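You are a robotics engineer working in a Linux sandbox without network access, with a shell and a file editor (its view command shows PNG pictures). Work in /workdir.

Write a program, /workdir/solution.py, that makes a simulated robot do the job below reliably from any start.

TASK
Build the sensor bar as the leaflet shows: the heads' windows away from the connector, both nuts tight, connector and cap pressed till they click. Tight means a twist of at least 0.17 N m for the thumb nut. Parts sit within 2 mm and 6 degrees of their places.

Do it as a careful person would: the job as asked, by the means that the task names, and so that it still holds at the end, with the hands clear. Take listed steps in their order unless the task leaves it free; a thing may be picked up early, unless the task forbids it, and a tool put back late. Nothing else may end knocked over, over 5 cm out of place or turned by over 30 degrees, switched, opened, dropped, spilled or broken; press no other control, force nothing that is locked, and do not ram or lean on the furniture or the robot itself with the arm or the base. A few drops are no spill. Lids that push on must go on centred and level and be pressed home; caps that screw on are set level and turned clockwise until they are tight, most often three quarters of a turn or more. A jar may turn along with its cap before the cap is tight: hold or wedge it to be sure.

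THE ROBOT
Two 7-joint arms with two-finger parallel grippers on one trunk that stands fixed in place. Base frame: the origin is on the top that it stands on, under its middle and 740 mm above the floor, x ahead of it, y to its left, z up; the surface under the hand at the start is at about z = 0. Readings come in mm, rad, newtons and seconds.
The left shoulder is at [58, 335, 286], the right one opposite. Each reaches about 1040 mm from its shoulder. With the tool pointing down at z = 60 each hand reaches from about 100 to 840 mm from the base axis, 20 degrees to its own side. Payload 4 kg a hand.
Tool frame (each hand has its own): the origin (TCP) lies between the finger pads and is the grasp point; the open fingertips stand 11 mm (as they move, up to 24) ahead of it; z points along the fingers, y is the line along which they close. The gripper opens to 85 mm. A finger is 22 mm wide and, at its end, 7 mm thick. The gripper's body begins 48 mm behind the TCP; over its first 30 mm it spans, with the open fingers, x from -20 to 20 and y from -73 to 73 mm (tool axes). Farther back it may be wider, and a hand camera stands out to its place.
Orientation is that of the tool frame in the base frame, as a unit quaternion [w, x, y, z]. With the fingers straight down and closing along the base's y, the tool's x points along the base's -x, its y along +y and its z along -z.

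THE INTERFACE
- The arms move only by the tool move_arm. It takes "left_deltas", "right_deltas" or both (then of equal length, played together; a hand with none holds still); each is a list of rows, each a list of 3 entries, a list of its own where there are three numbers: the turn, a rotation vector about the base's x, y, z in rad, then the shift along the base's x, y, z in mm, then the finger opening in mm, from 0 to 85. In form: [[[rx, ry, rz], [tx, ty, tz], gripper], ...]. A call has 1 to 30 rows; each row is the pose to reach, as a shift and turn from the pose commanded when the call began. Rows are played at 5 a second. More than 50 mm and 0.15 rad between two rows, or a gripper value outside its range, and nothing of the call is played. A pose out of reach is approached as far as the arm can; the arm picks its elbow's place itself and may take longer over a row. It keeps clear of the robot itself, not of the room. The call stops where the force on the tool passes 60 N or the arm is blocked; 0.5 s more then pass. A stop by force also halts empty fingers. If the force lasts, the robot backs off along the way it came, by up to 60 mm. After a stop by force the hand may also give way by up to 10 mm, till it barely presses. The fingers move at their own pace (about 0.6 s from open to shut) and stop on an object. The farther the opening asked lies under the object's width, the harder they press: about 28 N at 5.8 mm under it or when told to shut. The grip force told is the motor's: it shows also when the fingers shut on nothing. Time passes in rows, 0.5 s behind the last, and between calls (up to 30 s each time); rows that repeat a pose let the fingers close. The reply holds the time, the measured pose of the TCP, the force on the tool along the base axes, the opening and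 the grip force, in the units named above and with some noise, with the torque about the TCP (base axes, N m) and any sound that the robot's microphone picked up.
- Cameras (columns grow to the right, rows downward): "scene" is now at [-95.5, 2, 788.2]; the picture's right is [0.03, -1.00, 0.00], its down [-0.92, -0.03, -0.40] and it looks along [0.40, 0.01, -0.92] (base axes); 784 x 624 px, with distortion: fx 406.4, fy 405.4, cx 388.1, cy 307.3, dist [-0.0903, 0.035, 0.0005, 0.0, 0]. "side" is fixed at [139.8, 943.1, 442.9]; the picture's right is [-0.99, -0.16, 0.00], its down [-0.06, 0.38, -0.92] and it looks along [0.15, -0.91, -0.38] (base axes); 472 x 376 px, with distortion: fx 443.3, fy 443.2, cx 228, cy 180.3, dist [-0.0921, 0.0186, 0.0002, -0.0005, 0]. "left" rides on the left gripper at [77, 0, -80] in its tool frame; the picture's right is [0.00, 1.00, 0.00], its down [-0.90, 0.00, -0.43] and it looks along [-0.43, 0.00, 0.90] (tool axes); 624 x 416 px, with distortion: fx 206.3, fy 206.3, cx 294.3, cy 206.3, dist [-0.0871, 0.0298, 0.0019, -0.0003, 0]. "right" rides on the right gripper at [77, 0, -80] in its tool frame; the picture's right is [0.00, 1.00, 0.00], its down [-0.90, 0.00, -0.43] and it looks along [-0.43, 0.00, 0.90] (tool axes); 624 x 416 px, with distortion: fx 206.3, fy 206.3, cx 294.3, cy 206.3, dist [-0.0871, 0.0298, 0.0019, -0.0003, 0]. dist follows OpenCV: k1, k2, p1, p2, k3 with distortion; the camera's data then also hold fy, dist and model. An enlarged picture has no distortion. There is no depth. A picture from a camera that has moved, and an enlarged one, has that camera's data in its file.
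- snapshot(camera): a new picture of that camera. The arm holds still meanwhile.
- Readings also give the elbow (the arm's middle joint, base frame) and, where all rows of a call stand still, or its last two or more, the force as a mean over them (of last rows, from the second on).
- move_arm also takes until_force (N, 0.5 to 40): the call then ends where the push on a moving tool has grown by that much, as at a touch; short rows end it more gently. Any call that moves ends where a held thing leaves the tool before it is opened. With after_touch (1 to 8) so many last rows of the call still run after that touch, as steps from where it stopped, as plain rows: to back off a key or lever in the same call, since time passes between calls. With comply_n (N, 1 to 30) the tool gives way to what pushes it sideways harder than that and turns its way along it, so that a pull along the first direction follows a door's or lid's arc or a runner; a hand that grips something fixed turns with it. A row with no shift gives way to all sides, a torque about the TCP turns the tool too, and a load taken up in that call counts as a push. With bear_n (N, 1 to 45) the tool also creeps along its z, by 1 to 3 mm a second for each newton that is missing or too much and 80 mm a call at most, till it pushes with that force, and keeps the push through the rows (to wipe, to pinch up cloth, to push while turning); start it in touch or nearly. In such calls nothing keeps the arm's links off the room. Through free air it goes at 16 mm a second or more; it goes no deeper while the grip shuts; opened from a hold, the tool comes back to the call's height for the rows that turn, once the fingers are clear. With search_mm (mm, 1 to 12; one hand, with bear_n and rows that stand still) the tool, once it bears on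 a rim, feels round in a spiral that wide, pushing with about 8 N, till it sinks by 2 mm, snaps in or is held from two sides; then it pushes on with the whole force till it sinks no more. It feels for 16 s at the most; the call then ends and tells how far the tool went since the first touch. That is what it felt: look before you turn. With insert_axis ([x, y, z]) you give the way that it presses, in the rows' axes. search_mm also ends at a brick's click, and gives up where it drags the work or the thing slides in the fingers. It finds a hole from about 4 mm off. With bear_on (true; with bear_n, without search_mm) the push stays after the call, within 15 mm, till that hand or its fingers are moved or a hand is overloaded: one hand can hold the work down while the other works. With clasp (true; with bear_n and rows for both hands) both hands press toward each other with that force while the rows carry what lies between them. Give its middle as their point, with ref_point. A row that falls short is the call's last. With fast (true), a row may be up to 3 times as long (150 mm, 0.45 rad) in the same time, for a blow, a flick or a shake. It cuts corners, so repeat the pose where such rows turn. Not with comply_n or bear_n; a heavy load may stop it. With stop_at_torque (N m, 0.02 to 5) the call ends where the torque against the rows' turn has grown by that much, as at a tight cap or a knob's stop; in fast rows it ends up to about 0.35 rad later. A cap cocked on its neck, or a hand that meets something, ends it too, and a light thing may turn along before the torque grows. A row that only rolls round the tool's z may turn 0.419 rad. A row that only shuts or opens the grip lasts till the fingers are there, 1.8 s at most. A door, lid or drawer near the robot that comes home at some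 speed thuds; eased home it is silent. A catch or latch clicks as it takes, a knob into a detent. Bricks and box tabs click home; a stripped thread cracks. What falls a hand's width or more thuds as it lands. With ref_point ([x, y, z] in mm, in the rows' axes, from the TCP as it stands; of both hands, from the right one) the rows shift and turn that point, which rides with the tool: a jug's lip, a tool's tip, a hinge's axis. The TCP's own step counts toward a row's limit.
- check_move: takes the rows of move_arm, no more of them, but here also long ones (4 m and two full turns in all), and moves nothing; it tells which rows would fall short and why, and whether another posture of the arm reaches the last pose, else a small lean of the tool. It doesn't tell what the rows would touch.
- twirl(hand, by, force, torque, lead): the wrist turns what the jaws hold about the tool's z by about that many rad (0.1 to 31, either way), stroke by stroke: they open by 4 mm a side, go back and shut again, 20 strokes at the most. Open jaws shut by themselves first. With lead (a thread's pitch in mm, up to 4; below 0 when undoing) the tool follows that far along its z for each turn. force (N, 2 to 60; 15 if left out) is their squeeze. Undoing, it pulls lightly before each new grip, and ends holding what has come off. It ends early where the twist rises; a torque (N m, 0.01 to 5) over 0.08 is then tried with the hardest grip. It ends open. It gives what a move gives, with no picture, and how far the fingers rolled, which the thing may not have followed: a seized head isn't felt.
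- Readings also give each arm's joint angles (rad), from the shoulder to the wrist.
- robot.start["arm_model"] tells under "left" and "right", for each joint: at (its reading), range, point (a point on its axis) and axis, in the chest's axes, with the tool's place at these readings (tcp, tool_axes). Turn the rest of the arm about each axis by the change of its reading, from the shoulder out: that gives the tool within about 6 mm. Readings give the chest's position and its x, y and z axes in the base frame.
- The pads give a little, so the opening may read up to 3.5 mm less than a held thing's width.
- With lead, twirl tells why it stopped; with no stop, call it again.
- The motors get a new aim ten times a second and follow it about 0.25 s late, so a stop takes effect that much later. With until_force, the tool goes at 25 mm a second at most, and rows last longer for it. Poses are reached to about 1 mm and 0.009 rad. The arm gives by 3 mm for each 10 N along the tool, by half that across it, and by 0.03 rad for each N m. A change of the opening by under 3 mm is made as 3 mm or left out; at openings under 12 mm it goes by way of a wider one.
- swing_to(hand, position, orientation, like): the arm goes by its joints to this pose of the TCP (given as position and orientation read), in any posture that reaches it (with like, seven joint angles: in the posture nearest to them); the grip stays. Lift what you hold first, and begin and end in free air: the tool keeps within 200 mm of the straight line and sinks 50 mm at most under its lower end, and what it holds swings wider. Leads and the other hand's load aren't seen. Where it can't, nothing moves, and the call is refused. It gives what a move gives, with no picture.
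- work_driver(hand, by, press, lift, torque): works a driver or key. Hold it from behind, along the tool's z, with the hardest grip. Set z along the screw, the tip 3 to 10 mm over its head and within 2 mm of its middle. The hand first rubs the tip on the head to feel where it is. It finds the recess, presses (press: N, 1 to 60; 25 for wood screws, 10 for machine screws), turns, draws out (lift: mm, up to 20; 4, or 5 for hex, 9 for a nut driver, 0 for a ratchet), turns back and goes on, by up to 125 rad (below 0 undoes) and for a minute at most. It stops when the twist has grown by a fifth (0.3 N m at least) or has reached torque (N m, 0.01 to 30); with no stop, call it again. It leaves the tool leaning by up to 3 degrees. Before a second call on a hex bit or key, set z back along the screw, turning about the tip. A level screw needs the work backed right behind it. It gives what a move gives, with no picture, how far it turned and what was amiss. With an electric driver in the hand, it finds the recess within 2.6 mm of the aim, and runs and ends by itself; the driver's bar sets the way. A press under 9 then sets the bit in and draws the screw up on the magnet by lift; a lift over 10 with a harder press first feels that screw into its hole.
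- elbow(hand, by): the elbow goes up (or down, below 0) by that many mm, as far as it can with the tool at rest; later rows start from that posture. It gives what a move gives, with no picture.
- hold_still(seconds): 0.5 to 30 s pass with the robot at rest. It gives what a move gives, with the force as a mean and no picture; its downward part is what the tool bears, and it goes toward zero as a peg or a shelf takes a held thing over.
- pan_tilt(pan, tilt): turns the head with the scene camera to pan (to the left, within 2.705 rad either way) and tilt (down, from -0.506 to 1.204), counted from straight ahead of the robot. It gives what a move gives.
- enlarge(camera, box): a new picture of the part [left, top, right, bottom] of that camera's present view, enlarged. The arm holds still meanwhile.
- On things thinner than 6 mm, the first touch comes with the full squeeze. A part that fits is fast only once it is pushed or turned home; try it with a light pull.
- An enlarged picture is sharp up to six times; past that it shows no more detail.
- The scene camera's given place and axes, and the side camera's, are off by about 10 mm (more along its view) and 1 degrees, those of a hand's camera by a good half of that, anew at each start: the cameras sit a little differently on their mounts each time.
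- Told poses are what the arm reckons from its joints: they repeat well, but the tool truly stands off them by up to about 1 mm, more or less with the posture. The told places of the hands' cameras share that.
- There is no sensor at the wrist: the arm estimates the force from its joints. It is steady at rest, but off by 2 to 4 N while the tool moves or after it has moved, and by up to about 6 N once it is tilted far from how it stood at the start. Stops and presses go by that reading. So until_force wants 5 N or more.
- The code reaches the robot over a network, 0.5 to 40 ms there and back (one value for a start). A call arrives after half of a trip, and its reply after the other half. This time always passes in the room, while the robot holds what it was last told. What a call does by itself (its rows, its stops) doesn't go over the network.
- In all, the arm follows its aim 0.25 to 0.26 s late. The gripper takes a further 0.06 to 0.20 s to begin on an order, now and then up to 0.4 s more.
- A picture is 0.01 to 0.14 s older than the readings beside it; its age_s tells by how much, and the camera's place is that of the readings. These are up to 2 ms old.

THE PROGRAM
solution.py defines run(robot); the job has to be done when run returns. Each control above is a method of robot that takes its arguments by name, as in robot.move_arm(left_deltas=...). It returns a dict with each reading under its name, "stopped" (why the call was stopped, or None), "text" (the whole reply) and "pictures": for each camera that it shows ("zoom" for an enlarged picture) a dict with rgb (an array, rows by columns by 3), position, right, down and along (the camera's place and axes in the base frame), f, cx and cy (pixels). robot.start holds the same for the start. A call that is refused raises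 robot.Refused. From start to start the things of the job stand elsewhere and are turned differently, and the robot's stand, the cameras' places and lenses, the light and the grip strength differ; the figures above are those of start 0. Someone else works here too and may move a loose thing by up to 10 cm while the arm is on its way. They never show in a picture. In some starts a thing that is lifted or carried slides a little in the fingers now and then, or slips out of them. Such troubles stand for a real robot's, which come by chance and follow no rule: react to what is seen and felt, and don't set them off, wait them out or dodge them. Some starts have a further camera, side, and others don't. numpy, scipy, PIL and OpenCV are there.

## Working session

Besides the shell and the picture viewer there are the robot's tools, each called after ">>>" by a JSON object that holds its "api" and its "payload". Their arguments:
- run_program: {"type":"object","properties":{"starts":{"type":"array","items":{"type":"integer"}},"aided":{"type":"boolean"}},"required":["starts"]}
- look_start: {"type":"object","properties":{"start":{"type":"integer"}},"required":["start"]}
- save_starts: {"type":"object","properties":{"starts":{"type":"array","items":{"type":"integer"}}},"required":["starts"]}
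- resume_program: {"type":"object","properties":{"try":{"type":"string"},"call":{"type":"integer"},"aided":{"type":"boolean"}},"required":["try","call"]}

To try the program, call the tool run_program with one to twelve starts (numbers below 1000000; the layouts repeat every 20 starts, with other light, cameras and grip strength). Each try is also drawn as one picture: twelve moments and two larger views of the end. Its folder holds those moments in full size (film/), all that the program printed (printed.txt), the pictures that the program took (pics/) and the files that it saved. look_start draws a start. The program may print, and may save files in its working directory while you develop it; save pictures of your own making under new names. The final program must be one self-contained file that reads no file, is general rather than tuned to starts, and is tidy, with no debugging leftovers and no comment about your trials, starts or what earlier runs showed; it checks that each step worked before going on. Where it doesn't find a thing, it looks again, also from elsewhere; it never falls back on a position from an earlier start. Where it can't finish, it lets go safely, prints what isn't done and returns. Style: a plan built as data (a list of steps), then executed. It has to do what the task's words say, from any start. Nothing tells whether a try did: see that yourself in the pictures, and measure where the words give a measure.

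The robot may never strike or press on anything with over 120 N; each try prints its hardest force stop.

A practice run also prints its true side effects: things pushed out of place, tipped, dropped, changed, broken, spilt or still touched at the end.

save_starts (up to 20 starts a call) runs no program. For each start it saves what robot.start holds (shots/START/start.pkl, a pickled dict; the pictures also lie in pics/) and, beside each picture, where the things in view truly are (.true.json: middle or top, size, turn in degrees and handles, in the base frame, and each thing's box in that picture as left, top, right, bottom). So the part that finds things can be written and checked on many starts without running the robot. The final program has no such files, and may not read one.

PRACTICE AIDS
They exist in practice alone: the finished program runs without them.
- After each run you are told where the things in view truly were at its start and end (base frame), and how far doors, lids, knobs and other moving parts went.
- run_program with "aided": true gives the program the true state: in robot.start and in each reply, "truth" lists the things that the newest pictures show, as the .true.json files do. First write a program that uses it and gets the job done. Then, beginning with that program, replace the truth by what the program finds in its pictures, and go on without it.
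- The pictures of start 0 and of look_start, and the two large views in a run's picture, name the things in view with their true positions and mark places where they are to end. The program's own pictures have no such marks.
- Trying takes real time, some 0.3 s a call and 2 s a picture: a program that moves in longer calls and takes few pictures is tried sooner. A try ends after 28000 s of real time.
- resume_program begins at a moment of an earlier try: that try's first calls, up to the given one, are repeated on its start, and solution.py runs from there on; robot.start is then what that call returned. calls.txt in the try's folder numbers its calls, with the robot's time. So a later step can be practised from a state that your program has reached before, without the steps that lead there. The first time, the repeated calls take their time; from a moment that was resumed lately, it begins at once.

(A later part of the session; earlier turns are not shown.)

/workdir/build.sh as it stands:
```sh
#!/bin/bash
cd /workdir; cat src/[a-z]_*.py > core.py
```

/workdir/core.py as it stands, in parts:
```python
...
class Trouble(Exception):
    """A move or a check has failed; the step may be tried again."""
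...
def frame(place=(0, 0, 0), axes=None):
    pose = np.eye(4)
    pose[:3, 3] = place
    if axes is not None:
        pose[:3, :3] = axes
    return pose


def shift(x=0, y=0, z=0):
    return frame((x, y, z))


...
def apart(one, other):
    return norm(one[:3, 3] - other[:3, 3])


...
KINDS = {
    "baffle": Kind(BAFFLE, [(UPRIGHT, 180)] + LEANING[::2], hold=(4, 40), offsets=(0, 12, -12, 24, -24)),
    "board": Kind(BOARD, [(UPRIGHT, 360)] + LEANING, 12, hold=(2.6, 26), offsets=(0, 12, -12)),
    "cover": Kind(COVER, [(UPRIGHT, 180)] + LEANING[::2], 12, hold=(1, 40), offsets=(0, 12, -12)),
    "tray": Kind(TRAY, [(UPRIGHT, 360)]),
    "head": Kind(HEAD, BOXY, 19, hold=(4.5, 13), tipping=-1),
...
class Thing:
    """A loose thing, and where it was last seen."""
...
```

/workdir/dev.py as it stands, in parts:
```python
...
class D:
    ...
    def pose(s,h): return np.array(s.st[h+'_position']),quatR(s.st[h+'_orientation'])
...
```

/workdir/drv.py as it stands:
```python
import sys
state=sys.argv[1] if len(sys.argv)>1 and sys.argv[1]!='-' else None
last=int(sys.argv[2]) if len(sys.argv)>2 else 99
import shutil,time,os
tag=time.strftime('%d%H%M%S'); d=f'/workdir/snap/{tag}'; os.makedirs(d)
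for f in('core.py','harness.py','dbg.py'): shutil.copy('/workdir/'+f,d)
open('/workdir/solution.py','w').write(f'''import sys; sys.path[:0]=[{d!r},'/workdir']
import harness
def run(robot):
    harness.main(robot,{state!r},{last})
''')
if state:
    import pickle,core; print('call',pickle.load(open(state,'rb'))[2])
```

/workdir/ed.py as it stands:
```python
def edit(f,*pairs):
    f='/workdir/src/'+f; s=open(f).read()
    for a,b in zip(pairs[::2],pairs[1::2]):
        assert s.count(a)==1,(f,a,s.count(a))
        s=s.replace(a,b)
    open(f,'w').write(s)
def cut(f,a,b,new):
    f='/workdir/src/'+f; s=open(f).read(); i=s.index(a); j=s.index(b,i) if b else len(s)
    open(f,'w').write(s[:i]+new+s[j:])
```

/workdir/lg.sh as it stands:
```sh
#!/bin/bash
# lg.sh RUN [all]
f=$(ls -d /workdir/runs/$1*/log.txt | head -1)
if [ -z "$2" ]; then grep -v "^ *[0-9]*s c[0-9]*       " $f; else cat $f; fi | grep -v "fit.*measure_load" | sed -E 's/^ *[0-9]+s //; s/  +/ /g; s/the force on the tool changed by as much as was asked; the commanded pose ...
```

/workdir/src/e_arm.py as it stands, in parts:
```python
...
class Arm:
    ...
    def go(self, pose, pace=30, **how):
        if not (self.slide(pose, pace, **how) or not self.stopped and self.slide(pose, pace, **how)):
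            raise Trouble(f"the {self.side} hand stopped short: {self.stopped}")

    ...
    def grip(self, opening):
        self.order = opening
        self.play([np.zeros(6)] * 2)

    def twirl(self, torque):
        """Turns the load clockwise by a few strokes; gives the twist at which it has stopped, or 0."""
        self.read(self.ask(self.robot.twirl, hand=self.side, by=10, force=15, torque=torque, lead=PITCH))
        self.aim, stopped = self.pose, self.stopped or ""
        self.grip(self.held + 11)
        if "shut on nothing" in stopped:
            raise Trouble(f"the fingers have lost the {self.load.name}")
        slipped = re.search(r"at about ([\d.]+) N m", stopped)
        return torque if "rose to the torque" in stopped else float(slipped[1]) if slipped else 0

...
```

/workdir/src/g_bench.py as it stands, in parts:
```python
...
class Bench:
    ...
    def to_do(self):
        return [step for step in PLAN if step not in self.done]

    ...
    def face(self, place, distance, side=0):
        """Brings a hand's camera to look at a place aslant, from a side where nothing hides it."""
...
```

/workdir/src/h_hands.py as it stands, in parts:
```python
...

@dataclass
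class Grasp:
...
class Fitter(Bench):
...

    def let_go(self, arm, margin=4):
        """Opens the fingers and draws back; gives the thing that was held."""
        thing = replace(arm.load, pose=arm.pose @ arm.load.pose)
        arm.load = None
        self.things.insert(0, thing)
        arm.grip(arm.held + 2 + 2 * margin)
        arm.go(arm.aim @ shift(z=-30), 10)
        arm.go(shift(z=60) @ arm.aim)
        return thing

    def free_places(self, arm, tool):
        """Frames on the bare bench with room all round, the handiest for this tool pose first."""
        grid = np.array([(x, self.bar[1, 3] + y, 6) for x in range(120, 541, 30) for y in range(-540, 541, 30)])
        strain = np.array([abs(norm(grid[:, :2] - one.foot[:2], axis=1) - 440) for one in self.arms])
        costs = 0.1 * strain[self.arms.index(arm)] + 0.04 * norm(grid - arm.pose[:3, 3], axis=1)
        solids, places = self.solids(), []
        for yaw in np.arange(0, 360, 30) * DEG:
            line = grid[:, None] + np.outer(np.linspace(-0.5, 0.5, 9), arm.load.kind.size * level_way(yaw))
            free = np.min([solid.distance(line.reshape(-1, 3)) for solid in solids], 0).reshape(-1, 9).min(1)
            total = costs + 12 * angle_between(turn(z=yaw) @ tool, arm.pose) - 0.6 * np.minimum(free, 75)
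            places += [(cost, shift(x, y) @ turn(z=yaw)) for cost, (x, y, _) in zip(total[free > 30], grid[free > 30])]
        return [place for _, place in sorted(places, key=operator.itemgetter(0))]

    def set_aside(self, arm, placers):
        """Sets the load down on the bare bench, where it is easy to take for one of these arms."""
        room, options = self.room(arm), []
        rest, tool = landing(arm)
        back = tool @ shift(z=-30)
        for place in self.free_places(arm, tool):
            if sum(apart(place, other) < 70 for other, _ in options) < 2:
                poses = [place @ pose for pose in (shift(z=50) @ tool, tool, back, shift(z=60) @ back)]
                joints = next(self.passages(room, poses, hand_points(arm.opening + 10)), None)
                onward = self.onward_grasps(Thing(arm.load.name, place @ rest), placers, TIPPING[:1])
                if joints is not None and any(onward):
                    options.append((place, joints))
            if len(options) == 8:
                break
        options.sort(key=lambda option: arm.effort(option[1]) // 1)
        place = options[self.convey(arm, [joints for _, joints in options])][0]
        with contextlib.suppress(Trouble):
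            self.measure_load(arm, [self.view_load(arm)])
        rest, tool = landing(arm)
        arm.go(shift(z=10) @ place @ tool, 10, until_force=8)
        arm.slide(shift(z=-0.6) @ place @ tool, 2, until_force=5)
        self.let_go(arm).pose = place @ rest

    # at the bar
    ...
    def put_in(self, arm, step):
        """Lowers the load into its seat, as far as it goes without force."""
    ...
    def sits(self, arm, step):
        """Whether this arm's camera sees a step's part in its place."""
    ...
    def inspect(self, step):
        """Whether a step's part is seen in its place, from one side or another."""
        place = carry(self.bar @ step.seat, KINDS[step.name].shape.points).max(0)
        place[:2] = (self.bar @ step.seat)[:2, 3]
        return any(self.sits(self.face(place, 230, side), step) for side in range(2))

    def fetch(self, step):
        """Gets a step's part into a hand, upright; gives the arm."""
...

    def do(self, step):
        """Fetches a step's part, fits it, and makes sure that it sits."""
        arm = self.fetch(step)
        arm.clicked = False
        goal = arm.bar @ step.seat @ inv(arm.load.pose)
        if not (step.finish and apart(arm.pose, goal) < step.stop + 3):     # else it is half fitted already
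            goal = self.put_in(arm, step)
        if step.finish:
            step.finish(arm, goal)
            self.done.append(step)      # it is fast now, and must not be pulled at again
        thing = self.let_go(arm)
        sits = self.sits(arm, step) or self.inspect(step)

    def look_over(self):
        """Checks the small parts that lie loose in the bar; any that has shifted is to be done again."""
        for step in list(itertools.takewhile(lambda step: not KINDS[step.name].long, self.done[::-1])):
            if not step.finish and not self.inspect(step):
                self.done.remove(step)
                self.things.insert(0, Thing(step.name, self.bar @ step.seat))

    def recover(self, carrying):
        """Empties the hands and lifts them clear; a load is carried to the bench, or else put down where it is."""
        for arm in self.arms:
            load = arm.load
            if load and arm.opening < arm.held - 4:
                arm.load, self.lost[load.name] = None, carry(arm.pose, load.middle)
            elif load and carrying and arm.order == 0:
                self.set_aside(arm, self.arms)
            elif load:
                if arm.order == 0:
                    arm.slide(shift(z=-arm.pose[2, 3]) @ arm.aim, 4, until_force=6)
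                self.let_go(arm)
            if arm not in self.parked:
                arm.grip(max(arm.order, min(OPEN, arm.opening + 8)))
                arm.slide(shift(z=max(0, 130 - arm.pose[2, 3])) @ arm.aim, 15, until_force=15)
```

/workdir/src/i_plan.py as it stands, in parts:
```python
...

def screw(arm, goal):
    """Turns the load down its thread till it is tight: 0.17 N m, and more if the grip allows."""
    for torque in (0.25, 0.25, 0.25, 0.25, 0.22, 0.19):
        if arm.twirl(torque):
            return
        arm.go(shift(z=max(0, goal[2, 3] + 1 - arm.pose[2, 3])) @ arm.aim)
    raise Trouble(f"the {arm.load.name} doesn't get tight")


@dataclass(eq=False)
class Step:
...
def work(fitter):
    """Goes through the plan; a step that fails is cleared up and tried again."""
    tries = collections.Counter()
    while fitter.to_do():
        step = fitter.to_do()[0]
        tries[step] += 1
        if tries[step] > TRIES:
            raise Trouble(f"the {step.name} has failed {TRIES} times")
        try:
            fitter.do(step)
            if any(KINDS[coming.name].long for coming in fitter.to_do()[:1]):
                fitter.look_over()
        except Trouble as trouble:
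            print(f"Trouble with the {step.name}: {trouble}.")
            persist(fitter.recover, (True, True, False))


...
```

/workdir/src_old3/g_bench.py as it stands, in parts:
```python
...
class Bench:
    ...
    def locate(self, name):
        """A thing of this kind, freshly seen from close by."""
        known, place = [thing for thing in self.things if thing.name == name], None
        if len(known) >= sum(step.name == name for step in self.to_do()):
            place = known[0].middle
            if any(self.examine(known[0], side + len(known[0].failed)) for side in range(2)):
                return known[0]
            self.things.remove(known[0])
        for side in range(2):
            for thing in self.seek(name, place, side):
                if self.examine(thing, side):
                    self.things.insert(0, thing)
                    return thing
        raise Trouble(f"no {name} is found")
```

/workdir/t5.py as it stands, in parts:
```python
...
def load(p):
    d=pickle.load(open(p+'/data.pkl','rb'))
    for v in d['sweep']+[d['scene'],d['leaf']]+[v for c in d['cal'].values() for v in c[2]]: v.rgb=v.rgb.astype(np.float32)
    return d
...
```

```bash
cd /workdir && python3 - <<'EOF'
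from ed import *
cut('h_hands.py','    def do(self, step):','    def recover','''    def do(self, step):
        """Fetches a step's part, fits it, and makes sure that it sits."""
        arm = self.fetch(step)
        arm.clicked = False
        goal = arm.bar @ step.seat @ inv(arm.load.pose)
        if not (step.finish and apart(arm.pose, goal) < step.stop + 3):     # else it is half fitted already
            goal = self.put_in(arm, step)
        if step.finish:
            step.finish(arm, goal)
        self.done.append(step)
        arm.release()
        if not (self.sits(arm, step) or self.inspect(step)):
            self.reject(step)

    def reject(self, step):
        """Counts a part as loose again; not one that has been made fast, as that would lift the bar."""
        if not step.finish:
            self.done.remove(step)
            self.things.insert(0, Thing(step.name, self.bar @ step.seat))
        raise Trouble(f"the {step.name} isn't seen in its place")

    def look_over(self, coming):
        """Checks the small parts that lie loose in the bar, while the long one that is to cover them is aside."""
        if KINDS[coming.name].long and any(thing.name == coming.name and thing.level < 15 for thing in self.things):
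            for step in itertools.takewhile(lambda step: not KINDS[step.name].long, self.done[::-1]):
                if not step.finish and not self.inspect(step):
                    self.reject(step)

''')
cut('h_hands.py','    def let_go(','    def free_places','''    def let_go(self, arm, pose):
        """Leaves the load, which comes to lie in this pose."""
        self.things.insert(0, Thing(arm.load.name, pose))
        arm.release()

''')
edit('h_hands.py','self.let_go(arm).pose = place @ rest','self.let_go(arm, place @ rest)',
'                self.let_go(arm)\n','                self.let_go(arm, arm.pose @ load.pose)\n',
'''        return any(self.sits(self.face(place, 230, side), step) for side in range(2))
''','''        return any(self.sits(self.face(place, 230, side), step) for side in range(2))
''')
edit('e_arm.py','''    def twirl(''','''    def release(self):
        """Opens the fingers and draws back."""
        self.load = None
        self.grip(self.held + 10)
        self.go(self.aim @ shift(z=-30), 10)
        self.go(shift(z=60) @ self.aim)

    def twirl(''','self.grip(self.held + 11)','self.grip(self.held + 10)')
cut('i_plan.py','def screw','@dataclass','''def screw(arm, goal):
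    """Turns the load down its thread till it is tight: 0.17 N m, and more if the grip allows."""
    for enough in [0.21] * 8 + [0.18] * 2:
        if arm.twirl(0.25) >= enough:
            return
        arm.go(frame(goal[:3, 3] + (0, 0, 1), arm.aim[:3, :3]), 4, until_force=8)
    raise Trouble(f"the {arm.load.name} doesn't get tight")


''')
edit('i_plan.py','''            fitter.do(step)
            if any(KINDS[coming.name].long for coming in fitter.to_do()[:1]):
                fitter.look_over()
''','''            fitter.look_over(step)
            fitter.do(step)
''')
EOF
./build.sh; grep -n "def inspect" -A7 src/h_hands.py; python3 drv.py /workdir/runs/033_start309/state_12.pkl
```

```text
335:    def inspect(self, step):
336-        """Whether a step's part is seen in its place, from one side or another."""
337-        place = carry(self.bar @ step.seat, KINDS[step.name].shape.points).max(0)
338-        place[:2] = (self.bar @ step.seat)[:2, 3]
339-        return any(self.sits(self.face(place, 230, side), step) for side in range(2))
340-
341-    def fetch(self, step):
342-        """Gets a step's part into a hand, upright; gives the arm."""
call 547
```

```bash
cd /workdir && python3 - <<'EOF'
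from ed import *
edit('h_hands.py','''        return any(self.sits(self.face(place, 230, side), step) for side in range(2))
''','''        for side in range(2):
            with contextlib.suppress(NoWay):
                if self.sits(self.face(place, 230, side), step):
                    return True
        return False
''')
EOF
./build.sh; python3 drv.py /workdir/runs/033_start309/state_12.pkl
```

```text
call 547
```

>>> {"api": "resume_program", "payload": {"try": "033_start309", "call": 547}}

```text
start 309: the program ran to its end; ended at 1480 s after 118 calls; force stops 0; side effects: none; picture: runs/034_start309/film.png
truly, at the start (base frame, mm): circuit board middle [314.0, 490.0, 17.0], turned -83.0 degrees; light baffle middle [515.0, 490.0, 12.0], turned 23.0 degrees; cover plate middle [234.0, 485.0, 16.0], turned -83.0 degrees; sensor head middle [137.0, -78.0, 24.0], turned -66.0 degrees; red lens middle [460.0, -32.0, 8.0], turned -179.0 degrees; sensor head middle [157.0, -123.0, 24.0], turned -66.0 degrees; green lens middle [228.0, 116.0, 8.0], turned 135.0 degrees; sensor head middle [177.0, -169.0, 24.0], turned -66.0 degrees; yellow lens middle [207.0, 57.0, 8.0], turned 173.0 degrees; sensor head middle [197.0, -215.0, 24.0], turned -66.0 degrees; purple lens middle [174.0, 68.0, 8.0], turned 65.0 degrees; thumb nut middle [431.0, 32.0, 7.0], turned -176.0 degrees; thumb nut middle [440.0, 94.0, 7.0], turned -49.0 degrees; round connector middle [491.0, -177.0, 10.0], turned 153.0 degrees; connector cap middle [449.0, -106.0, 7.0], turned -23.0 degrees; leaflet middle [613.0, 174.0, 133.0], turned -96.0 degrees
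truly, at the end (base frame, mm): circuit board middle [315.0, 150.0, 24.0], turned -90.0 degrees; light baffle middle [315.0, 165.0, 33.0], turned -90.0 degrees; cover plate middle [315.0, 165.0, 49.0], turned -90.0 degrees; sensor head middle [316.0, 215.0, 31.0], turned -90.0 degrees; red lens middle [316.0, 220.0, 48.0], turned 157.0 degrees; sensor head middle [315.0, 107.0, 31.0], turned -90.0 degrees; green lens middle [315.0, 183.0, 48.0], turned 149.0 degrees; sensor head middle [315.0, 179.0, 31.0], turned -90.0 degrees; yellow lens middle [315.0, 147.0, 48.0], turned 6.0 degrees; sensor head middle [315.0, 143.0, 31.0], turned -90.0 degrees; purple lens middle [315.0, 111.0, 48.0], turned -50.0 degrees; thumb nut middle [315.0, 83.0, 60.0], turned -95.0 degrees; thumb nut middle [315.0, 247.0, 60.0], turned 129.0 degrees; round connector middle [315.0, 55.0, 26.0], turned -120.0 degrees; connector cap middle [315.0, 55.0, 37.0], turned -80.0 degrees
The sensor bar is built.
```

```bash
cd /workdir && W=200 ./lg.sh 034 | grep -E "twirl|put_in|sits"
```

```text
c571 put_in nut over goal [0.02 0.09 6.45]
c572 twirl 0.25 [314.8, 246.5, 88.6] ['fingers rolled: 10.001', 'strokes: 4']
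c575 twirl 0.25 [315.1, 247.2, 84.7] ['fingers rolled: 10.001', 'strokes: 5']
c578 twirl 0.25 [315.6, 246.4, 84.3] ['fingers rolled: 10.001', 'strokes: 5']
c581 twirl 0.25 [315.1, 246.1, 85.5] ['fingers rolled: 8.395', 'strokes: 5', 'stopped: the twist at the wrist rose to the torque asked for']
c587 fit 13 sits score 0.66 sup 1.29 [-0.08 0.29 -0.83] [0.41 0.74 0.15]
c587 sits nut True
c610 put_in nut over goal [-0.02 -0.29 6.25]
c611 twirl 0.25 [314.7, 82.8, 87.6] ['fingers rolled: 10.001', 'strokes: 5']
c614 twirl 0.25 [315.3, 83.8, 82.3] ['fingers rolled: 10.001', 'strokes: 5']
c617 twirl 0.25 [314.6, 83.8, 82.5] ['fingers rolled: 10.001', 'strokes: 5']
c620 twirl 0.25 [315.8, 83.6, 82.9] ['fingers rolled: 8.727', 'strokes: 5', 'stopped: the twist at the wrist rose to the torque asked for']
c626 fit 25 sits score 0.72 sup 1.70 [-0.22 -0.62 -1.04] [-1.23 1.47 0.19]
c626 sits nut True
c652 put_in cap over goal [-0.39 -0.3 3.96]
c659 fit 37 sits score 0.52 sup 0.68 [-0.28 -0.07 0.63] [-0.56 -0.84 2.15]
c659 sits cap True
```

```bash
cd /workdir && python3 drv.py -
```

```text
(no output)
```

>>> {"api": "run_program", "payload": {"starts": [328,330,333,337,338,339,324,335]}}

```text
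start 328: the program ran to its end; ended at 1603 s after 751 calls; force stops 0; side effects: none; picture: runs/035_start328/film.png
truly, at the start (base frame, mm): circuit board middle [294.0, 276.0, 17.0], turned -110.0 degrees; light baffle middle [463.0, 169.0, 12.0], turned 154.0 degrees; cover plate middle [220.0, 309.0, 16.0], turned -110.0 degrees; sensor head middle [250.0, -314.0, 24.0], turned -88.0 degrees; red lens middle [222.0, -232.0, 8.0], turned -137.0 degrees; sensor head middle [252.0, -364.0, 24.0], turned -88.0 degrees; green lens middle [462.0, -136.0, 8.0], turned 31.0 degrees; sensor head middle [254.0, -414.0, 24.0], turned -88.0 degrees; yellow lens middle [185.0, -471.0, 8.0], turned 24.0 degrees; sensor head middle [256.0, -464.0, 24.0], turned -88.0 degrees; purple lens middle [389.0, -182.0, 8.0], turned -67.0 degrees; thumb nut middle [167.0, -47.0, 7.0], turned 38.0 degrees; thumb nut middle [436.0, -476.0, 7.0], turned 84.0 degrees; round connector middle [188.0, -147.0, 10.0], turned 167.0 degrees; connector cap middle [442.0, -356.0, 7.0], turned 75.0 degrees; leaflet middle [623.0, -148.0, 133.0], turned -99.0 degrees
truly, at the end (base frame, mm): circuit board middle [315.0, -50.0, 24.0], turned -90.0 degrees; light baffle middle [315.0, -35.0, 33.0], turned 90.0 degrees; cover plate middle [315.0, -35.0, 49.0], turned 90.0 degrees; sensor head middle [315.0, -93.0, 31.0], turned -90.0 degrees; red lens middle [315.0, 19.0, 48.0], turned 134.0 degrees; sensor head middle [315.0, -21.0, 31.0], turned -90.0 degrees; green lens middle [315.0, -17.0, 48.0], turned 169.0 degrees; sensor head middle [315.0, -57.0, 31.0], turned -90.0 degrees; yellow lens middle [315.0, -53.0, 48.0], turned 39.0 degrees; sensor head middle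 [315.0, 15.0, 31.0], turned -90.0 degrees; purple lens middle [315.0, -89.0, 48.0], turned -14.0 degrees; thumb nut middle [315.0, 47.0, 60.0], turned 100.0 degrees; thumb nut middle [315.0, -117.0, 60.0], turned 60.0 degrees; round connector middle [315.0, -145.0, 26.0], turned -17.0 degrees; connector cap middle [315.0, -145.0, 37.0], turned 158.0 degrees
Trouble with the yellow lens: the yellow lens has slipped out of the fingers.
The sensor bar is built.

start 330: the program ran to its end; ended at 1587 s after 661 calls; force stops 0; side effects: none; picture: runs/035_start330/film.png
truly, at the start (base frame, mm): circuit board middle [358.0, 359.0, 17.0], turned -63.0 degrees; light baffle middle [553.0, 392.0, 12.0], turned 94.0 degrees; cover plate middle [284.0, 327.0, 16.0], turned -63.0 degrees; sensor head middle [259.0, -187.0, 24.0], turned -89.0 degrees; red lens middle [319.0, -429.0, 8.0], turned 54.0 degrees; sensor head middle [260.0, -237.0, 24.0], turned -89.0 degrees; green lens middle [449.0, -328.0, 8.0], turned 150.0 degrees; sensor head middle [261.0, -287.0, 24.0], turned -89.0 degrees; yellow lens middle [446.0, -190.0, 8.0], turned -46.0 degrees; sensor head middle [262.0, -337.0, 24.0], turned -89.0 degrees; purple lens middle [431.0, -64.0, 8.0], turned 162.0 degrees; thumb nut middle [207.0, -41.0, 7.0], turned 89.0 degrees; thumb nut middle [203.0, -117.0, 7.0], turned 53.0 degrees; round connector middle [365.0, -73.0, 10.0], turned -94.0 degrees; connector cap middle [171.0, -184.0, 7.0], turned -93.0 degrees; leaflet middle [626.0, 52.0, 133.0], turned -84.0 degrees
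truly, at the end (base frame, mm): circuit board middle [315.0, 50.0, 24.0], turned -90.0 degrees; light baffle middle [315.0, 65.0, 33.0], turned 90.0 degrees; cover plate middle [315.0, 65.0, 49.0], turned -90.0 degrees; sensor head middle [315.0, 7.0, 31.0], turned -90.0 degrees; red lens middle [315.0, 119.0, 48.0], turned -120.0 degrees; sensor head middle [315.0, 43.0, 31.0], turned -90.0 degrees; green lens middle [315.0, 83.0, 48.0], turned -171.0 degrees; sensor head middle [315.0, 115.0, 31.0], turned -90.0 degrees; yellow lens middle [315.0, 47.0, 48.0], turned 149.0 degrees; sensor head middle [315.0, 79.0, 31.0], turned -90.0 degrees; purple lens middle [315.0, 11.0, 48.0], turned -177.0 degrees; thumb nut middle [315.0, 147.0, 60.0], turned 84.0 degrees; thumb nut middle [315.0, -17.0, 60.0], turned -74.0 degrees; round connector middle [315.0, -45.0, 26.0], turned 169.0 degrees; connector cap middle [315.0, -45.0, 37.0], turned -154.0 degrees
Trouble with the yellow lens: the yellow lens isn't where it was.
The sensor bar is built.

start 333: the program ran to its end; ended at 1513 s after 703 calls; force stops 0; side effects: none; picture: runs/035_start333/film.png
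truly, at the start (base frame, mm): circuit board middle [259.0, 274.0, 17.0], turned -58.0 degrees; light baffle middle [462.0, 255.0, 12.0], turned 85.0 degrees; cover plate middle [189.0, 236.0, 16.0], turned -58.0 degrees; sensor head middle [303.0, -277.0, 24.0], turned -103.0 degrees; red lens middle [483.0, -421.0, 8.0], turned 78.0 degrees; sensor head middle [292.0, -326.0, 24.0], turned -103.0 degrees; green lens middle [168.0, -248.0, 8.0], turned 83.0 degrees; sensor head middle [281.0, -375.0, 24.0], turned -103.0 degrees; yellow lens middle [353.0, -518.0, 8.0], turned -76.0 degrees; sensor head middle [270.0, -423.0, 24.0], turned -103.0 degrees; purple lens middle [191.0, -487.0, 8.0], turned -70.0 degrees; thumb nut middle [420.0, 32.0, 7.0], turned 40.0 degrees; thumb nut middle [448.0, -188.0, 7.0], turned -116.0 degrees; round connector middle [489.0, -541.0, 10.0], turned -179.0 degrees; connector cap middle [271.0, -531.0, 7.0], turned 40.0 degrees; leaflet middle [612.0, -98.0, 133.0], turned -94.0 degrees
truly, at the end (base frame, mm): circuit board middle [315.0, -50.0, 24.0], turned -90.0 degrees; light baffle middle [315.0, -35.0, 33.0], turned 90.0 degrees; cover plate middle [315.0, -35.0, 49.0], turned -90.0 degrees; sensor head middle [315.0, -93.0, 31.0], turned -90.0 degrees; red lens middle [315.0, 19.0, 48.0], turned -99.0 degrees; sensor head middle [315.0, -57.0, 31.0], turned -90.0 degrees; green lens middle [315.0, -17.0, 48.0], turned -170.0 degrees; sensor head middle [315.0, -21.0, 31.0], turned -90.0 degrees; yellow lens middle [315.0, -53.0, 48.0], turned -80.0 degrees; sensor head middle [315.0, 15.0, 31.0], turned -90.0 degrees; purple lens middle [315.0, -89.0, 48.0], turned -101.0 degrees; thumb nut middle [315.0, 47.0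, 60.0], turned -164.0 degrees; thumb nut middle [315.0, -117.0, 60.0], turned 135.0 degrees; round connector middle [315.0, -145.0, 26.0], turned -41.0 degrees; connector cap middle [315.0, -145.0, 37.0], turned 174.0 degrees
Trouble with the connector: the right arm finds no free way.
The sensor bar is built.

start 337: the program ran to its end; ended at 1820 s after 889 calls; force stops 0; side effects: none; picture: runs/035_start337/film.png
truly, at the start (base frame, mm): circuit board middle [279.0, 330.0, 17.0], turned -92.0 degrees; light baffle middle [534.0, 328.0, 12.0], turned -90.0 degrees; cover plate middle [200.0, 337.0, 16.0], turned -92.0 degrees; sensor head middle [268.0, -180.0, 24.0], turned -99.0 degrees; red lens middle [451.0, -362.0, 8.0], turned -35.0 degrees; sensor head middle [260.0, -229.0, 24.0], turned -99.0 degrees; green lens middle [380.0, 83.0, 8.0], turned -177.0 degrees; sensor head middle [252.0, -278.0, 24.0], turned -99.0 degrees; yellow lens middle [174.0, -380.0, 8.0], turned -84.0 degrees; sensor head middle [244.0, -328.0, 24.0], turned -99.0 degrees; purple lens middle [479.0, -303.0, 8.0], turned -130.0 degrees; thumb nut middle [395.0, 136.0, 7.0], turned 117.0 degrees; thumb nut middle [306.0, -425.0, 7.0], turned 47.0 degrees; round connector middle [220.0, -89.0, 10.0], turned -92.0 degrees; connector cap middle [390.0, -82.0, 7.0], turned 1.0 degrees; leaflet middle [597.0, -1.0, 133.0], turned -96.0 degrees
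truly, at the end (base frame, mm): circuit board middle [315.0, 50.0, 24.0], turned -90.0 degrees; light baffle middle [316.0, 65.0, 33.0], turned -90.0 degrees; cover plate middle [316.0, 65.0, 49.0], turned -90.0 degrees; sensor head middle [316.0, 7.0, 31.0], turned -90.0 degrees; red lens middle [316.0, 119.0, 48.0], turned -75.0 degrees; sensor head middle [315.0, 43.0, 31.0], turned -90.0 degrees; green lens middle [316.0, 83.0, 48.0], turned -73.0 degrees; sensor head middle [315.0, 79.0, 31.0], turned -90.0 degrees; yellow lens middle [316.0, 47.0, 48.0], turned 138.0 degrees; sensor head middle [315.0, 115.0, 31.0], turned -90.0 degrees; purple lens middle [316.0, 11.0, 48.0], turned -178.0 degrees; thumb nut middle [312.0, 272.0, 13.0], turned -47.0 degrees; thumb nut middle [306.0, -425.0, 7.0], turned 47.0 degrees; round connector middle [315.0, -45.0, 27.0], turned 167.0 degrees; connector cap middle [390.0, -82.0, 7.0], turned 1.0 degrees
Trouble with the yellow lens: the yellow lens has slipped out of the fingers.
Trouble with the nut: the nut isn't where it was.
Trouble with the nut: the nut has slipped out of the fingers.
Trouble with the nut: the nut isn't where it was.
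Trouble with the nut: the nut isn't where it was.
Trouble with the nut: the nut isn't where it was.
Trouble with the nut: the nut isn't where it was.
Trouble with the nut: the nut isn't where it was.
Trouble with the nut: the nut isn't where it was.
Giving up: the nut has failed 8 times.
Not fitted: nut, nut, cap.

start 338: the program ran to its end; ended at 2307 s after 904 calls; force stops 0; side effects: none; picture: runs/035_start338/film.png
truly, at the start (base frame, mm): circuit board middle [247.0, 262.0, 17.0], turned -108.0 degrees; light baffle middle [577.0, 267.0, 12.0], turned 54.0 degrees; cover plate middle [173.0, 292.0, 16.0], turned -108.0 degrees; sensor head middle [278.0, -221.0, 24.0], turned -93.0 degrees; red lens middle [459.0, -274.0, 8.0], turned -4.0 degrees; sensor head middle [276.0, -271.0, 24.0], turned -93.0 degrees; green lens middle [175.0, 61.0, 8.0], turned 71.0 degrees; sensor head middle [274.0, -321.0, 24.0], turned -93.0 degrees; yellow lens middle [460.0, -401.0, 8.0], turned 53.0 degrees; sensor head middle [272.0, -371.0, 24.0], turned -93.0 degrees; purple lens middle [408.0, -52.0, 8.0], turned -122.0 degrees; thumb nut middle [279.0, -485.0, 7.0], turned -124.0 degrees; thumb nut middle [241.0, -90.0, 7.0], turned 168.0 degrees; round connector middle [89.0, -95.0, 10.0], turned 9.0 degrees; connector cap middle [482.0, -350.0, 7.0], turned -21.0 degrees; leaflet middle [586.0, -61.0, 133.0], turned -91.0 degrees
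truly, at the end (base frame, mm): circuit board middle [315.0, 0.0, 24.0], turned -90.0 degrees; light baffle middle [315.0, 15.0, 33.0], turned 90.0 degrees; cover plate middle [315.0, 15.0, 49.0], turned -90.0 degrees; sensor head middle [315.0, -43.0, 31.0], turned -90.0 degrees; red lens middle [315.0, 69.0, 48.0], turned 144.0 degrees; sensor head middle [315.0, -7.0, 31.0], turned -90.0 degrees; green lens middle [315.0, 33.0, 48.0], turned 77.0 degrees; sensor head middle [315.0, 29.0, 31.0], turned -90.0 degrees; yellow lens middle [315.0, -3.0, 48.0], turned -82.0 degrees; sensor head middle [315.0, 65.0, 31.0], turned -90.0 degrees; purple lens middle [315.0, -39.0, 48.0], turned -123.0 degrees; thumb nut middle [315.0, 97.0, 60.0], turned 119.0 degrees; thumb nut middle [315.0, -67.0, 60.0], turned 46.0 degrees; round connector middle [315.0, -95.0, 26.0], turned -64.0 degrees; connector cap middle [315.0, -95.0, 37.0], turned 71.0 degrees
Trouble with the baffle: the left hand stopped short: stopped in row 6 (left hand): the force on the tool changed by as much as was asked; the commanded pose now lies on the row's line, as far along as the tool got.
Trouble with the baffle: the baffle isn't where it was.
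The sensor bar is built.

start 339: the program ran to its end; ended at 1434 s after 677 calls; force stops 0; side effects: none; picture: runs/035_start339/film.png
truly, at the start (base frame, mm): circuit board middle [341.0, 329.0, 17.0], turned -77.0 degrees; light baffle middle [482.0, 440.0, 12.0], turned 69.0 degrees; cover plate middle [262.0, 316.0, 16.0], turned -77.0 degrees; sensor head middle [203.0, -174.0, 24.0], turned -103.0 degrees; red lens middle [224.0, -427.0, 8.0], turned 134.0 degrees; sensor head middle [192.0, -223.0, 24.0], turned -103.0 degrees; green lens middle [261.0, 5.0, 8.0], turned -144.0 degrees; sensor head middle [181.0, -272.0, 24.0], turned -103.0 degrees; yellow lens middle [467.0, -195.0, 8.0], turned -117.0 degrees; sensor head middle [170.0, -321.0, 24.0], turned -103.0 degrees; purple lens middle [218.0, 44.0, 8.0], turned 105.0 degrees; thumb nut middle [461.0, -147.0, 7.0], turned -121.0 degrees; thumb nut middle [265.0, -427.0, 7.0], turned -96.0 degrees; round connector middle [341.0, -457.0, 10.0], turned -76.0 degrees; connector cap middle [229.0, -87.0, 7.0], turned 84.0 degrees; leaflet middle [622.0, 6.0, 133.0], turned -85.0 degrees
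truly, at the end (base frame, mm): circuit board middle [315.0, 50.0, 24.0], turned -90.0 degrees; light baffle middle [315.0, 65.0, 33.0], turned 90.0 degrees; cover plate middle [315.0, 65.0, 49.0], turned -90.0 degrees; sensor head middle [315.0, 6.0, 31.0], turned -90.0 degrees; red lens middle [315.0, 118.0, 48.0], turned -93.0 degrees; sensor head middle [315.0, 42.0, 31.0], turned -90.0 degrees; green lens middle [315.0, 82.0, 48.0], turned -64.0 degrees; sensor head middle [315.0, 78.0, 31.0], turned -90.0 degrees; yellow lens middle [315.0, 46.0, 48.0], turned 104.0 degrees; sensor head middle [315.0, 114.0, 31.0], turned -90.0 degrees; purple lens middle [315.0, 10.0, 48.0], turned 56.0 degrees; thumb nut middle [315.0, -17.0, 60.0], turned 160.0 degrees; thumb nut middle [315.0, 147.0, 60.0], turned 27.0 degrees; round connector middle [315.0, -45.0, 26.0], turned -43.0 degrees; connector cap middle [315.0, -45.0, 37.0], turned 0.0 degrees
The sensor bar is built.

start 324: the program ran to its end; ended at 1445 s after 653 calls; force stops 0; side effects: none; picture: runs/035_start324/film.png
truly, at the start (base frame, mm): circuit board middle [214.0, 480.0, 17.0], turned -102.0 degrees; light baffle middle [470.0, 552.0, 12.0], turned -148.0 degrees; cover plate middle [137.0, 502.0, 16.0], turned -102.0 degrees; sensor head middle [251.0, 57.0, 24.0], turned -93.0 degrees; red lens middle [474.0, -15.0, 8.0], turned -35.0 degrees; sensor head middle [249.0, 7.0, 24.0], turned -93.0 degrees; green lens middle [239.0, -224.0, 8.0], turned -74.0 degrees; sensor head middle [247.0, -43.0, 24.0], turned -93.0 degrees; yellow lens middle [462.0, 31.0, 8.0], turned 115.0 degrees; sensor head middle [245.0, -93.0, 24.0], turned -93.0 degrees; purple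 lens middle [383.0, -230.0, 8.0], turned -142.0 degrees; thumb nut middle [192.0, 258.0, 7.0], turned -125.0 degrees; thumb nut middle [368.0, 208.0, 7.0], turned -58.0 degrees; round connector middle [462.0, 179.0, 10.0], turned -147.0 degrees; connector cap middle [161.0, -147.0, 7.0], turned -162.0 degrees; small parts rack middle [308.0, -21.0, 10.0], turned -93.0 degrees
truly, at the end (base frame, mm): circuit board middle [315.0, 250.0, 24.0], turned -90.0 degrees; light baffle middle [315.0, 265.0, 33.0], turned -90.0 degrees; cover plate middle [315.0, 265.0, 49.0], turned -90.0 degrees; sensor head middle [315.0, 315.0, 31.0], turned -90.0 degrees; red lens middle [315.0, 319.0, 48.0], turned -124.0 degrees; sensor head middle [315.0, 208.0, 31.0], turned -90.0 degrees; green lens middle [315.0, 284.0, 48.0], turned -76.0 degrees; sensor head middle [315.0, 279.0, 31.0], turned -90.0 degrees; yellow lens middle [315.0, 248.0, 48.0], turned -63.0 degrees; sensor head middle [315.0, 244.0, 31.0], turned -90.0 degrees; purple lens middle [315.0, 212.0, 48.0], turned 176.0 degrees; thumb nut middle [315.0, 183.0, 60.0], turned 113.0 degrees; thumb nut middle [315.0, 347.0, 60.0], turned 178.0 degrees; round connector middle [315.0, 155.0, 26.0], turned 180.0 degrees; connector cap middle [315.0, 155.0, 37.0], turned 110.0 degrees; plate rest middle [176.0, 493.0, 6.0], turned -102.0 degrees
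Trouble with the cover: the cover has slipped out of the fingers.
The sensor bar is built.

start 335: the program ran to its end; ended at 2215 s after 921 calls; force stops 0; side effects: none; picture: runs/035_start335/film.png
truly, at the start (base frame, mm): circuit board middle [252.0, 395.0, 17.0], turned -102.0 degrees; light baffle middle [474.0, 485.0, 12.0], turned -174.0 degrees; cover plate middle [175.0, 417.0, 16.0], turned -102.0 degrees; sensor head middle [215.0, -102.0, 24.0], turned -83.0 degrees; red lens middle [160.0, -24.0, 8.0], turned -161.0 degrees; sensor head middle [220.0, -152.0, 24.0], turned -83.0 degrees; green lens middle [369.0, 34.0, 8.0], turned 80.0 degrees; sensor head middle [226.0, -201.0, 24.0], turned -83.0 degrees; yellow lens middle [452.0, -275.0, 8.0], turned -112.0 degrees; sensor head middle [232.0, -251.0, 24.0], turned -83.0 degrees; purple lens middle [228.0, 117.0, 8.0], turned 123.0 degrees; thumb nut middle [372.0, -330.0, 7.0], turned 124.0 degrees; thumb nut middle [252.0, 24.0, 7.0], turned -22.0 degrees; round connector middle [265.0, -353.0, 10.0], turned 124.0 degrees; connector cap middle [441.0, -42.0, 7.0], turned 175.0 degrees; leaflet middle [630.0, 153.0, 133.0], turned -96.0 degrees
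truly, at the end (base frame, mm): circuit board middle [315.0, 150.0, 24.0], turned -90.0 degrees; light baffle middle [315.0, 165.0, 33.0], turned 90.0 degrees; cover plate middle [315.0, 165.0, 49.0], turned -90.0 degrees; sensor head middle [315.0, 106.0, 31.0], turned -90.0 degrees; red lens middle [316.0, 219.0, 48.0], turned -124.0 degrees; sensor head middle [315.0, 142.0, 31.0], turned -90.0 degrees; green lens middle [316.0, 183.0, 48.0], turned -58.0 degrees; sensor head middle [315.0, 215.0, 31.0], turned -90.0 degrees; yellow lens middle [315.0, 146.0, 48.0], turned -126.0 degrees; sensor head middle [315.0, 178.0, 31.0], turned -90.0 degrees; purple lens middle [315.0, 110.0, 48.0], turned 92.0 degrees; thumb nut middle [315.0, 247.0, 60.0], turned -116.0 degrees; thumb nut middle [315.0, 83.0, 60.0], turned -156.0 degrees; round connector middle [315.0, 55.0, 26.0], turned 52.0 degrees; connector cap middle [315.0, 55.0, 38.0], turned 162.0 degrees
Trouble with the connector: the connector isn't where it was.
The sensor bar is built.
```

```bash
cd /workdir; W=170 ./lg.sh 035_start337 | awk '/STEP 12/{f=1} f' | grep -v "fit.*evidence" | head -150
```

```text
c524 STEP 12 nut
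c531 update nut 0.72 [396.38 135.75 0. ] yaw 2.0 tilt 0.0
c532 search nut [394.84 135.63 0. ] yaw 3.3 tilt 0.0
c532 update nut 1.82 [394.84 135.63 0. ] yaw 3.3 tilt 0.0
c532 fit 220 refine score 0.93 sup 1.82 [ 0.09 0.01 -0.05] [-0. -0.05 1.49]
c532 fit 221 refine score 0.88 sup 1.69 [0.59 0.17 0.63] [ 0.76 -0.98 2.34]
c537 fit 222 refine score 0.07 sup -0.26 [-0.16 0.09 -0. ] [0. 0. 0.32]
c537 fit 223 refine score 0.07 sup -0.26 [-0.55 0.12 0.03] [0.91 1.72 0.22]
c537 !! take the nut isn't where it was
c537 TROUBLE nut the nut isn't where it was
c537 == saved t537
c537 RECOVER True
c539 STEP 12 nut
c541 search nut 
c541 search nut [431.79 207.22 0. ] yaw -1.0 tilt 0.0
c541 update nut 0.81 [431.79 207.22 0. ] yaw -1.0 tilt 0.0
c542 search nut [431.44 206.82 0. ] yaw 3.6 tilt 0.0
c542 update nut 1.67 [431.44 206.82 0. ] yaw 3.6 tilt 0.0
c542 fit 228 refine score 0.85 sup 1.67 [-0.06 0.02 0.06] [-0.04 0.02 1.71]
c542 fit 229 refine score 0.84 sup 1.65 [ 0.35 -0.42 0.81] [-1.21 -0.3 0.45]
c547 fit 230 refine score 0.91 sup 1.76 [-0.55 -0.23 -0.05] [0.02 0.01 0.24]
c547 fit 231 refine score 0.84 sup 1.61 [-0.67 -0.05 -0.97] [ 0.54 0.65 -0.56]
c550 take nut left [431.44 206.82 30.06] yaw 18.6 tilt 180.0 w 24.0 op 34.0 cost -9.0
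c553 !! line_up the nut has slipped out of the fingers
c553 !! put_in the nut has slipped out of the fingers
c553 TROUBLE nut the nut has slipped out of the fingers
c553 == saved t553
c553 RECOVER True
c555 STEP 12 nut
c557 search nut [314.74 267.17 23.6 ] yaw 178.6 tilt 90.0
c559 update nut 0.62 [314.74 267.17 23.6 ] yaw 178.6 tilt 90.0
c560 search nut [314.38 276.75 12. ] yaw 2.6 tilt 0.0
c560 update nut 0.65 [314.38 276.75 12. ] yaw 2.6 tilt 0.0
c560 fit 235 refine score 0.45 sup 0.65 [ 0.01 0.02 -0.01] [-0.01 0.01 1.16]
c560 fit 236 refine score 0.58 sup 0.97 [-1.06 -2.3 3.58] [-20.3 9.44 0.53]
c581 search nut 
c581 search nut [318.17 271.77 12. ] yaw 1.1 tilt 0.0
c588 search nut [318.56 275.1 12. ] yaw -0.6 tilt 0.0
c588 search nut [320.1 272.52 12. ] yaw -2.1 tilt 0.0
c588 update nut 0.39 [318.17 271.77 12. ] yaw 1.1 tilt 0.0
c589 search nut [318.75 273.5 12. ] yaw -0.5 tilt 0.0
c589 update nut 0.48 [318.75 273.5 12. ] yaw -0.5 tilt 0.0
c589 fit 242 refine score 0.37 sup 0.48 [ 0.93 -1.08 -0.05] [-0.01 -0.01 -5.14]
c589 fit 243 refine score 0.00 sup 0.00 [0. 0. 0.] [0. 0. 0.]
c591 search nut [318.47 274.39 12. ] yaw -0.2 tilt 0.0
c593 update nut 0.60 [318.47 274.39 12. ] yaw -0.2 tilt 0.0
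c594 search nut [316.88 275.71 12. ] yaw -1.4 tilt 0.0
c594 update nut 0.63 [316.88 275.71 12. ] yaw -1.4 tilt 0.0
c594 fit 247 refine score 0.44 sup 0.63 [-0.09 -0.1 0.08] [-0.02 -0. 1.63]
c594 fit 248 refine score 0.51 sup 0.81 [-0.17 -0.47 3.24] [-10.74 10.14 -3.96]
c615 search nut 
c615 search nut [311.1 271.49 12. ] yaw 2.2 tilt 0.0
c620 update nut 0.45 [311.1 271.49 12. ] yaw 2.2 tilt 0.0
c621 search nut [316.4 275.45 12. ] yaw 2.0 tilt 0.0
c621 update nut 0.66 [316.4 275.45 12. ] yaw 2.0 tilt 0.0
c621 fit 252 refine score 0.45 sup 0.66 [-0.14 -0.14 0.1 ] [-0.02 -0. 1.92]
c621 fit 253 refine score 0.53 sup 0.85 [-1.2 0.57 4.07] [-5.7 15.24 -1.03]
c626 fit 254 refine score 0.27 sup 0.23 [ 2.41 -0.28 -0.08] [-0.02 -0.03 13.07]
c626 fit 255 refine score 0.45 sup 0.59 [ -3.84 -3.94 -10.13] [ 1. -9.67 -1.73]
c626 !! take the nut isn't where it was
c626 TROUBLE nut the nut isn't where it was
c626 == saved t626
c626 RECOVER True
c628 STEP 12 nut
c630 update nut 0.58 [315.06 275.88 16.18] yaw 2.2 tilt 16.3
c631 search nut [317.41 276.34 14.22] yaw 2.4 tilt 0.0
c631 update nut 0.89 [315.06 275.88 16.18] yaw 2.2 tilt 16.3
c631 fit 259 refine score 0.54 sup 0.89 [ 0.32 0.67 -0.05] [-0.01 0. -1.32]
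c631 fit 260 refine score 0.58 sup 0.99 [-3.23 -3. -1.18] [-7.56 11.6 4.41]
c636 fit 261 refine score 0.19 sup 0.05 [-0.21 5.24 -0.22] [ 0.1 -0.04 -43.75]
c636 fit 262 refine score 0.32 sup 0.34 [-1.25 -2.36 -4.05] [3.91 8.61 0.18]
c636 !! take the nut isn't where it was
c636 TROUBLE nut the nut isn't where it was
c636 == saved t636
c636 RECOVER True
c638 STEP 12 nut
c640 update nut 0.50 [315.06 275.88 16.18] yaw 2.2 tilt 16.3
c641 search nut [315.5 278.13 14.22] yaw 2.3 tilt 0.0
c641 update nut 0.74 [315.5 278.13 14.22] yaw 2.3 tilt 0.0
c641 fit 266 refine score 0.48 sup 0.74 [ 0.15 0.07 -0.01] [-0.01 -0.02 0.97]
c641 fit 267 refine score 0.59 sup 1.00 [-1.18 -2.63 1.79] [-19. 8.89 3.77]
c646 fit 268 refine score 0.11 sup -0.13 [-2.41 1.18 -0.05] [ 0.05 0.01 -25.55]
c646 fit 269 refine score 0.55 sup 0.63 [ -4.62 -5.94 -11.94] [17.4 17.55 -6.38]
c646 !! take the nut isn't where it was
c646 TROUBLE nut the nut isn't where it was
c646 == saved t646
c646 RECOVER True
c648 STEP 12 nut
c650 update nut 0.55 [314.48 275.57 16. ] yaw 5.4 tilt 21.0
c651 search nut [313.07 278.65 13.5 ] yaw 1.3 tilt 0.0
c651 update nut 0.54 [313.07 278.65 13.5 ] yaw 1.3 tilt 0.0
c651 fit 273 refine score 0.40 sup 0.54 [ 0.04 0.16 -0.04] [-0.02 -0.03 1.47]
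c651 fit 274 refine score 0.59 sup 0.91 [-0.41 -5.52 -2.72] [-19.16 1.04 2.81]
c653 update nut 0.49 [314.48 275.57 16. ] yaw 5.4 tilt 21.0
c654 search nut [310.88 279.05 13.5 ] yaw 2.3 tilt 0.0
c654 update nut 0.52 [310.88 279.05 13.5 ] yaw 2.3 tilt 0.0
c654 fit 278 refine score 0.39 sup 0.52 [ 0. 0.12 -0.03] [-0.01 -0.02 1.55]
c654 fit 279 refine score 0.00 sup 0.00 [0. 0. 0.] [0. 0. 0.]
c656 search nut [309.4 270.93 23.6 ] yaw 156.4 tilt 90.0
c658 update nut 0.65 [309.4 270.93 23.6 ] yaw 156.4 tilt 90.0
c659 search nut [312.7 277.45 12. ] yaw -2.2 tilt 0.0
c659 update nut 0.52 [312.7 277.45 12. ] yaw -2.2 tilt 0.0
c659 fit 283 refine score 0.39 sup 0.52 [ 0.02 0.07 -0.04] [-0.01 -0.01 -0.79]
c659 fit 284 refine score 0.58 sup 0.90 [ 0.25 -4.42 -1.65] [-18.55 -0.06 1.25]
c680 search nut 
c680 search nut [318.75 271.86 12. ] yaw -1.0 tilt 0.0
c687 search nut [317.1 276.2 12. ] yaw -0.8 tilt 0.0
c687 update nut 0.59 [317.1 276.2 12. ] yaw -0.8 tilt 0.0
c688 search nut [319.2 273.28 12. ] yaw 0.4 tilt 0.0
c688 update nut 0.64 [317.1 276.2 12. ] yaw -0.8 tilt 0.0
c688 fit 289 refine score 0.44 sup 0.64 [-0.05 -1.22 -0.01] [-0.02 0. 2.87]
c688 fit 290 refine score 0.50 sup 0.79 [-0.46 -0.27 2.68] [-7.52 11.46 1.15]
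c690 search nut [310.07 271.16 23.6 ] yaw 150.4 tilt 90.0
c692 update nut 0.68 [310.07 271.16 23.6 ] yaw 150.4 tilt 90.0
c693 search nut [315.07 276.57 12. ] yaw 3.5 tilt 0.0
c693 update nut 0.67 [315.07 276.57 12. ] yaw 3.5 tilt 0.0
c693 fit 294 refine score 0.45 sup 0.67 [-0.1 -0.13 0.12] [0. 0.03 2.24]
c693 fit 295 refine score 0.35 sup 0.42 [2.66 2.7 3.17] [-0.54 -1.79 0.78]
c714 search nut 
c714 search nut [311.07 271.37 12. ] yaw 5.2 tilt 0.0
c719 update nut 0.50 [311.07 271.37 12. ] yaw 5.2 tilt 0.0
c720 search nut [314.99 276.63 12. ] yaw 3.2 tilt 0.0
c720 update nut 0.68 [314.99 276.63 12. ] yaw 3.2 tilt 0.0
c720 fit 299 refine score 0.46 sup 0.68 [-0.04 -0.09 0.06] [0.02 0. 2.99]
c720 fit 300 refine score 0.58 sup 0.97 [-1.84 -2.32 3.34] [-18.87 14.09 -1.95]
c725 fit 301 refine score 0.24 sup 0.15 [-1.39 -0.12 -0.01] [ 0. -0.01 0.88]
c725 fit 302 refine score 0.27 sup 0.22 [ 1.77 -4.58 9.66] [-9.6 -2.31 -1.06]
c725 !! take the nut isn't where it was
c725 TROUBLE nut the nut isn't where it was
c725 == saved t725
c725 RECOVER True
c727 STEP 12 nut
c729 search nut [310.63 269.41 12.61] yaw -3.2 tilt 0.0
c729 search nut [308.9 275.92 23.6 ] yaw 9.5 tilt 90.0
c729 update nut 0.00 [313.12 274.23 15.41] yaw 1.8 tilt 23.5
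c730 search nut [300.63 263.55 24.21] yaw 111.7 tilt 90.0
c730 update nut 0.64 [300.63 263.55 24.21] yaw 111.7 tilt 90.0
c730 fit 308 refine score 0.57 sup 0.64 [-0.03 -0.18 -0.03] [-0.01 0.02 0.15]
c730 fit 309 refine score 0.79 sup 0.91 [ 1.14 2.52 -5.09] [-1.33 12.46 2.69]
c732 search nut [310.66 274.25 24.21] yaw 7.7 tilt 90.0
c732 update nut 0.58 [310.66 274.25 24.21] yaw 7.7 tilt 90.0
c733 search nut [309.99 265.55 12.61] yaw 1.1 tilt 0.0
c733 update nut 0.55 [309.99 265.55 12.61] yaw 1.1 tilt 0.0
c733 fit 314 refine score 0.40 sup 0.55 [-0.03 -0.06 -0.04] [ 0.01 -0.01 5.23]
c733 fit 315 refine score 0.47 sup 0.62 [ 6.22 8.96 -3. ] [ 33.51 -28.84 -9.77]
c735 search nut [311.25 264.36 12. ] yaw 2.4 tilt 0.0
c737 search nut [312.83 264.13 12. ] yaw 1.0 tilt 0.0
c737 search nut [308.27 269.67 23.6 ] yaw 43.1 tilt 90.0
c737 update nut 0.43 [311.25 264.36 12. ] yaw 2.4 tilt 0.0
c738 search nut [312.53 265.4 12. ] yaw -1.9 tilt 0.0
```

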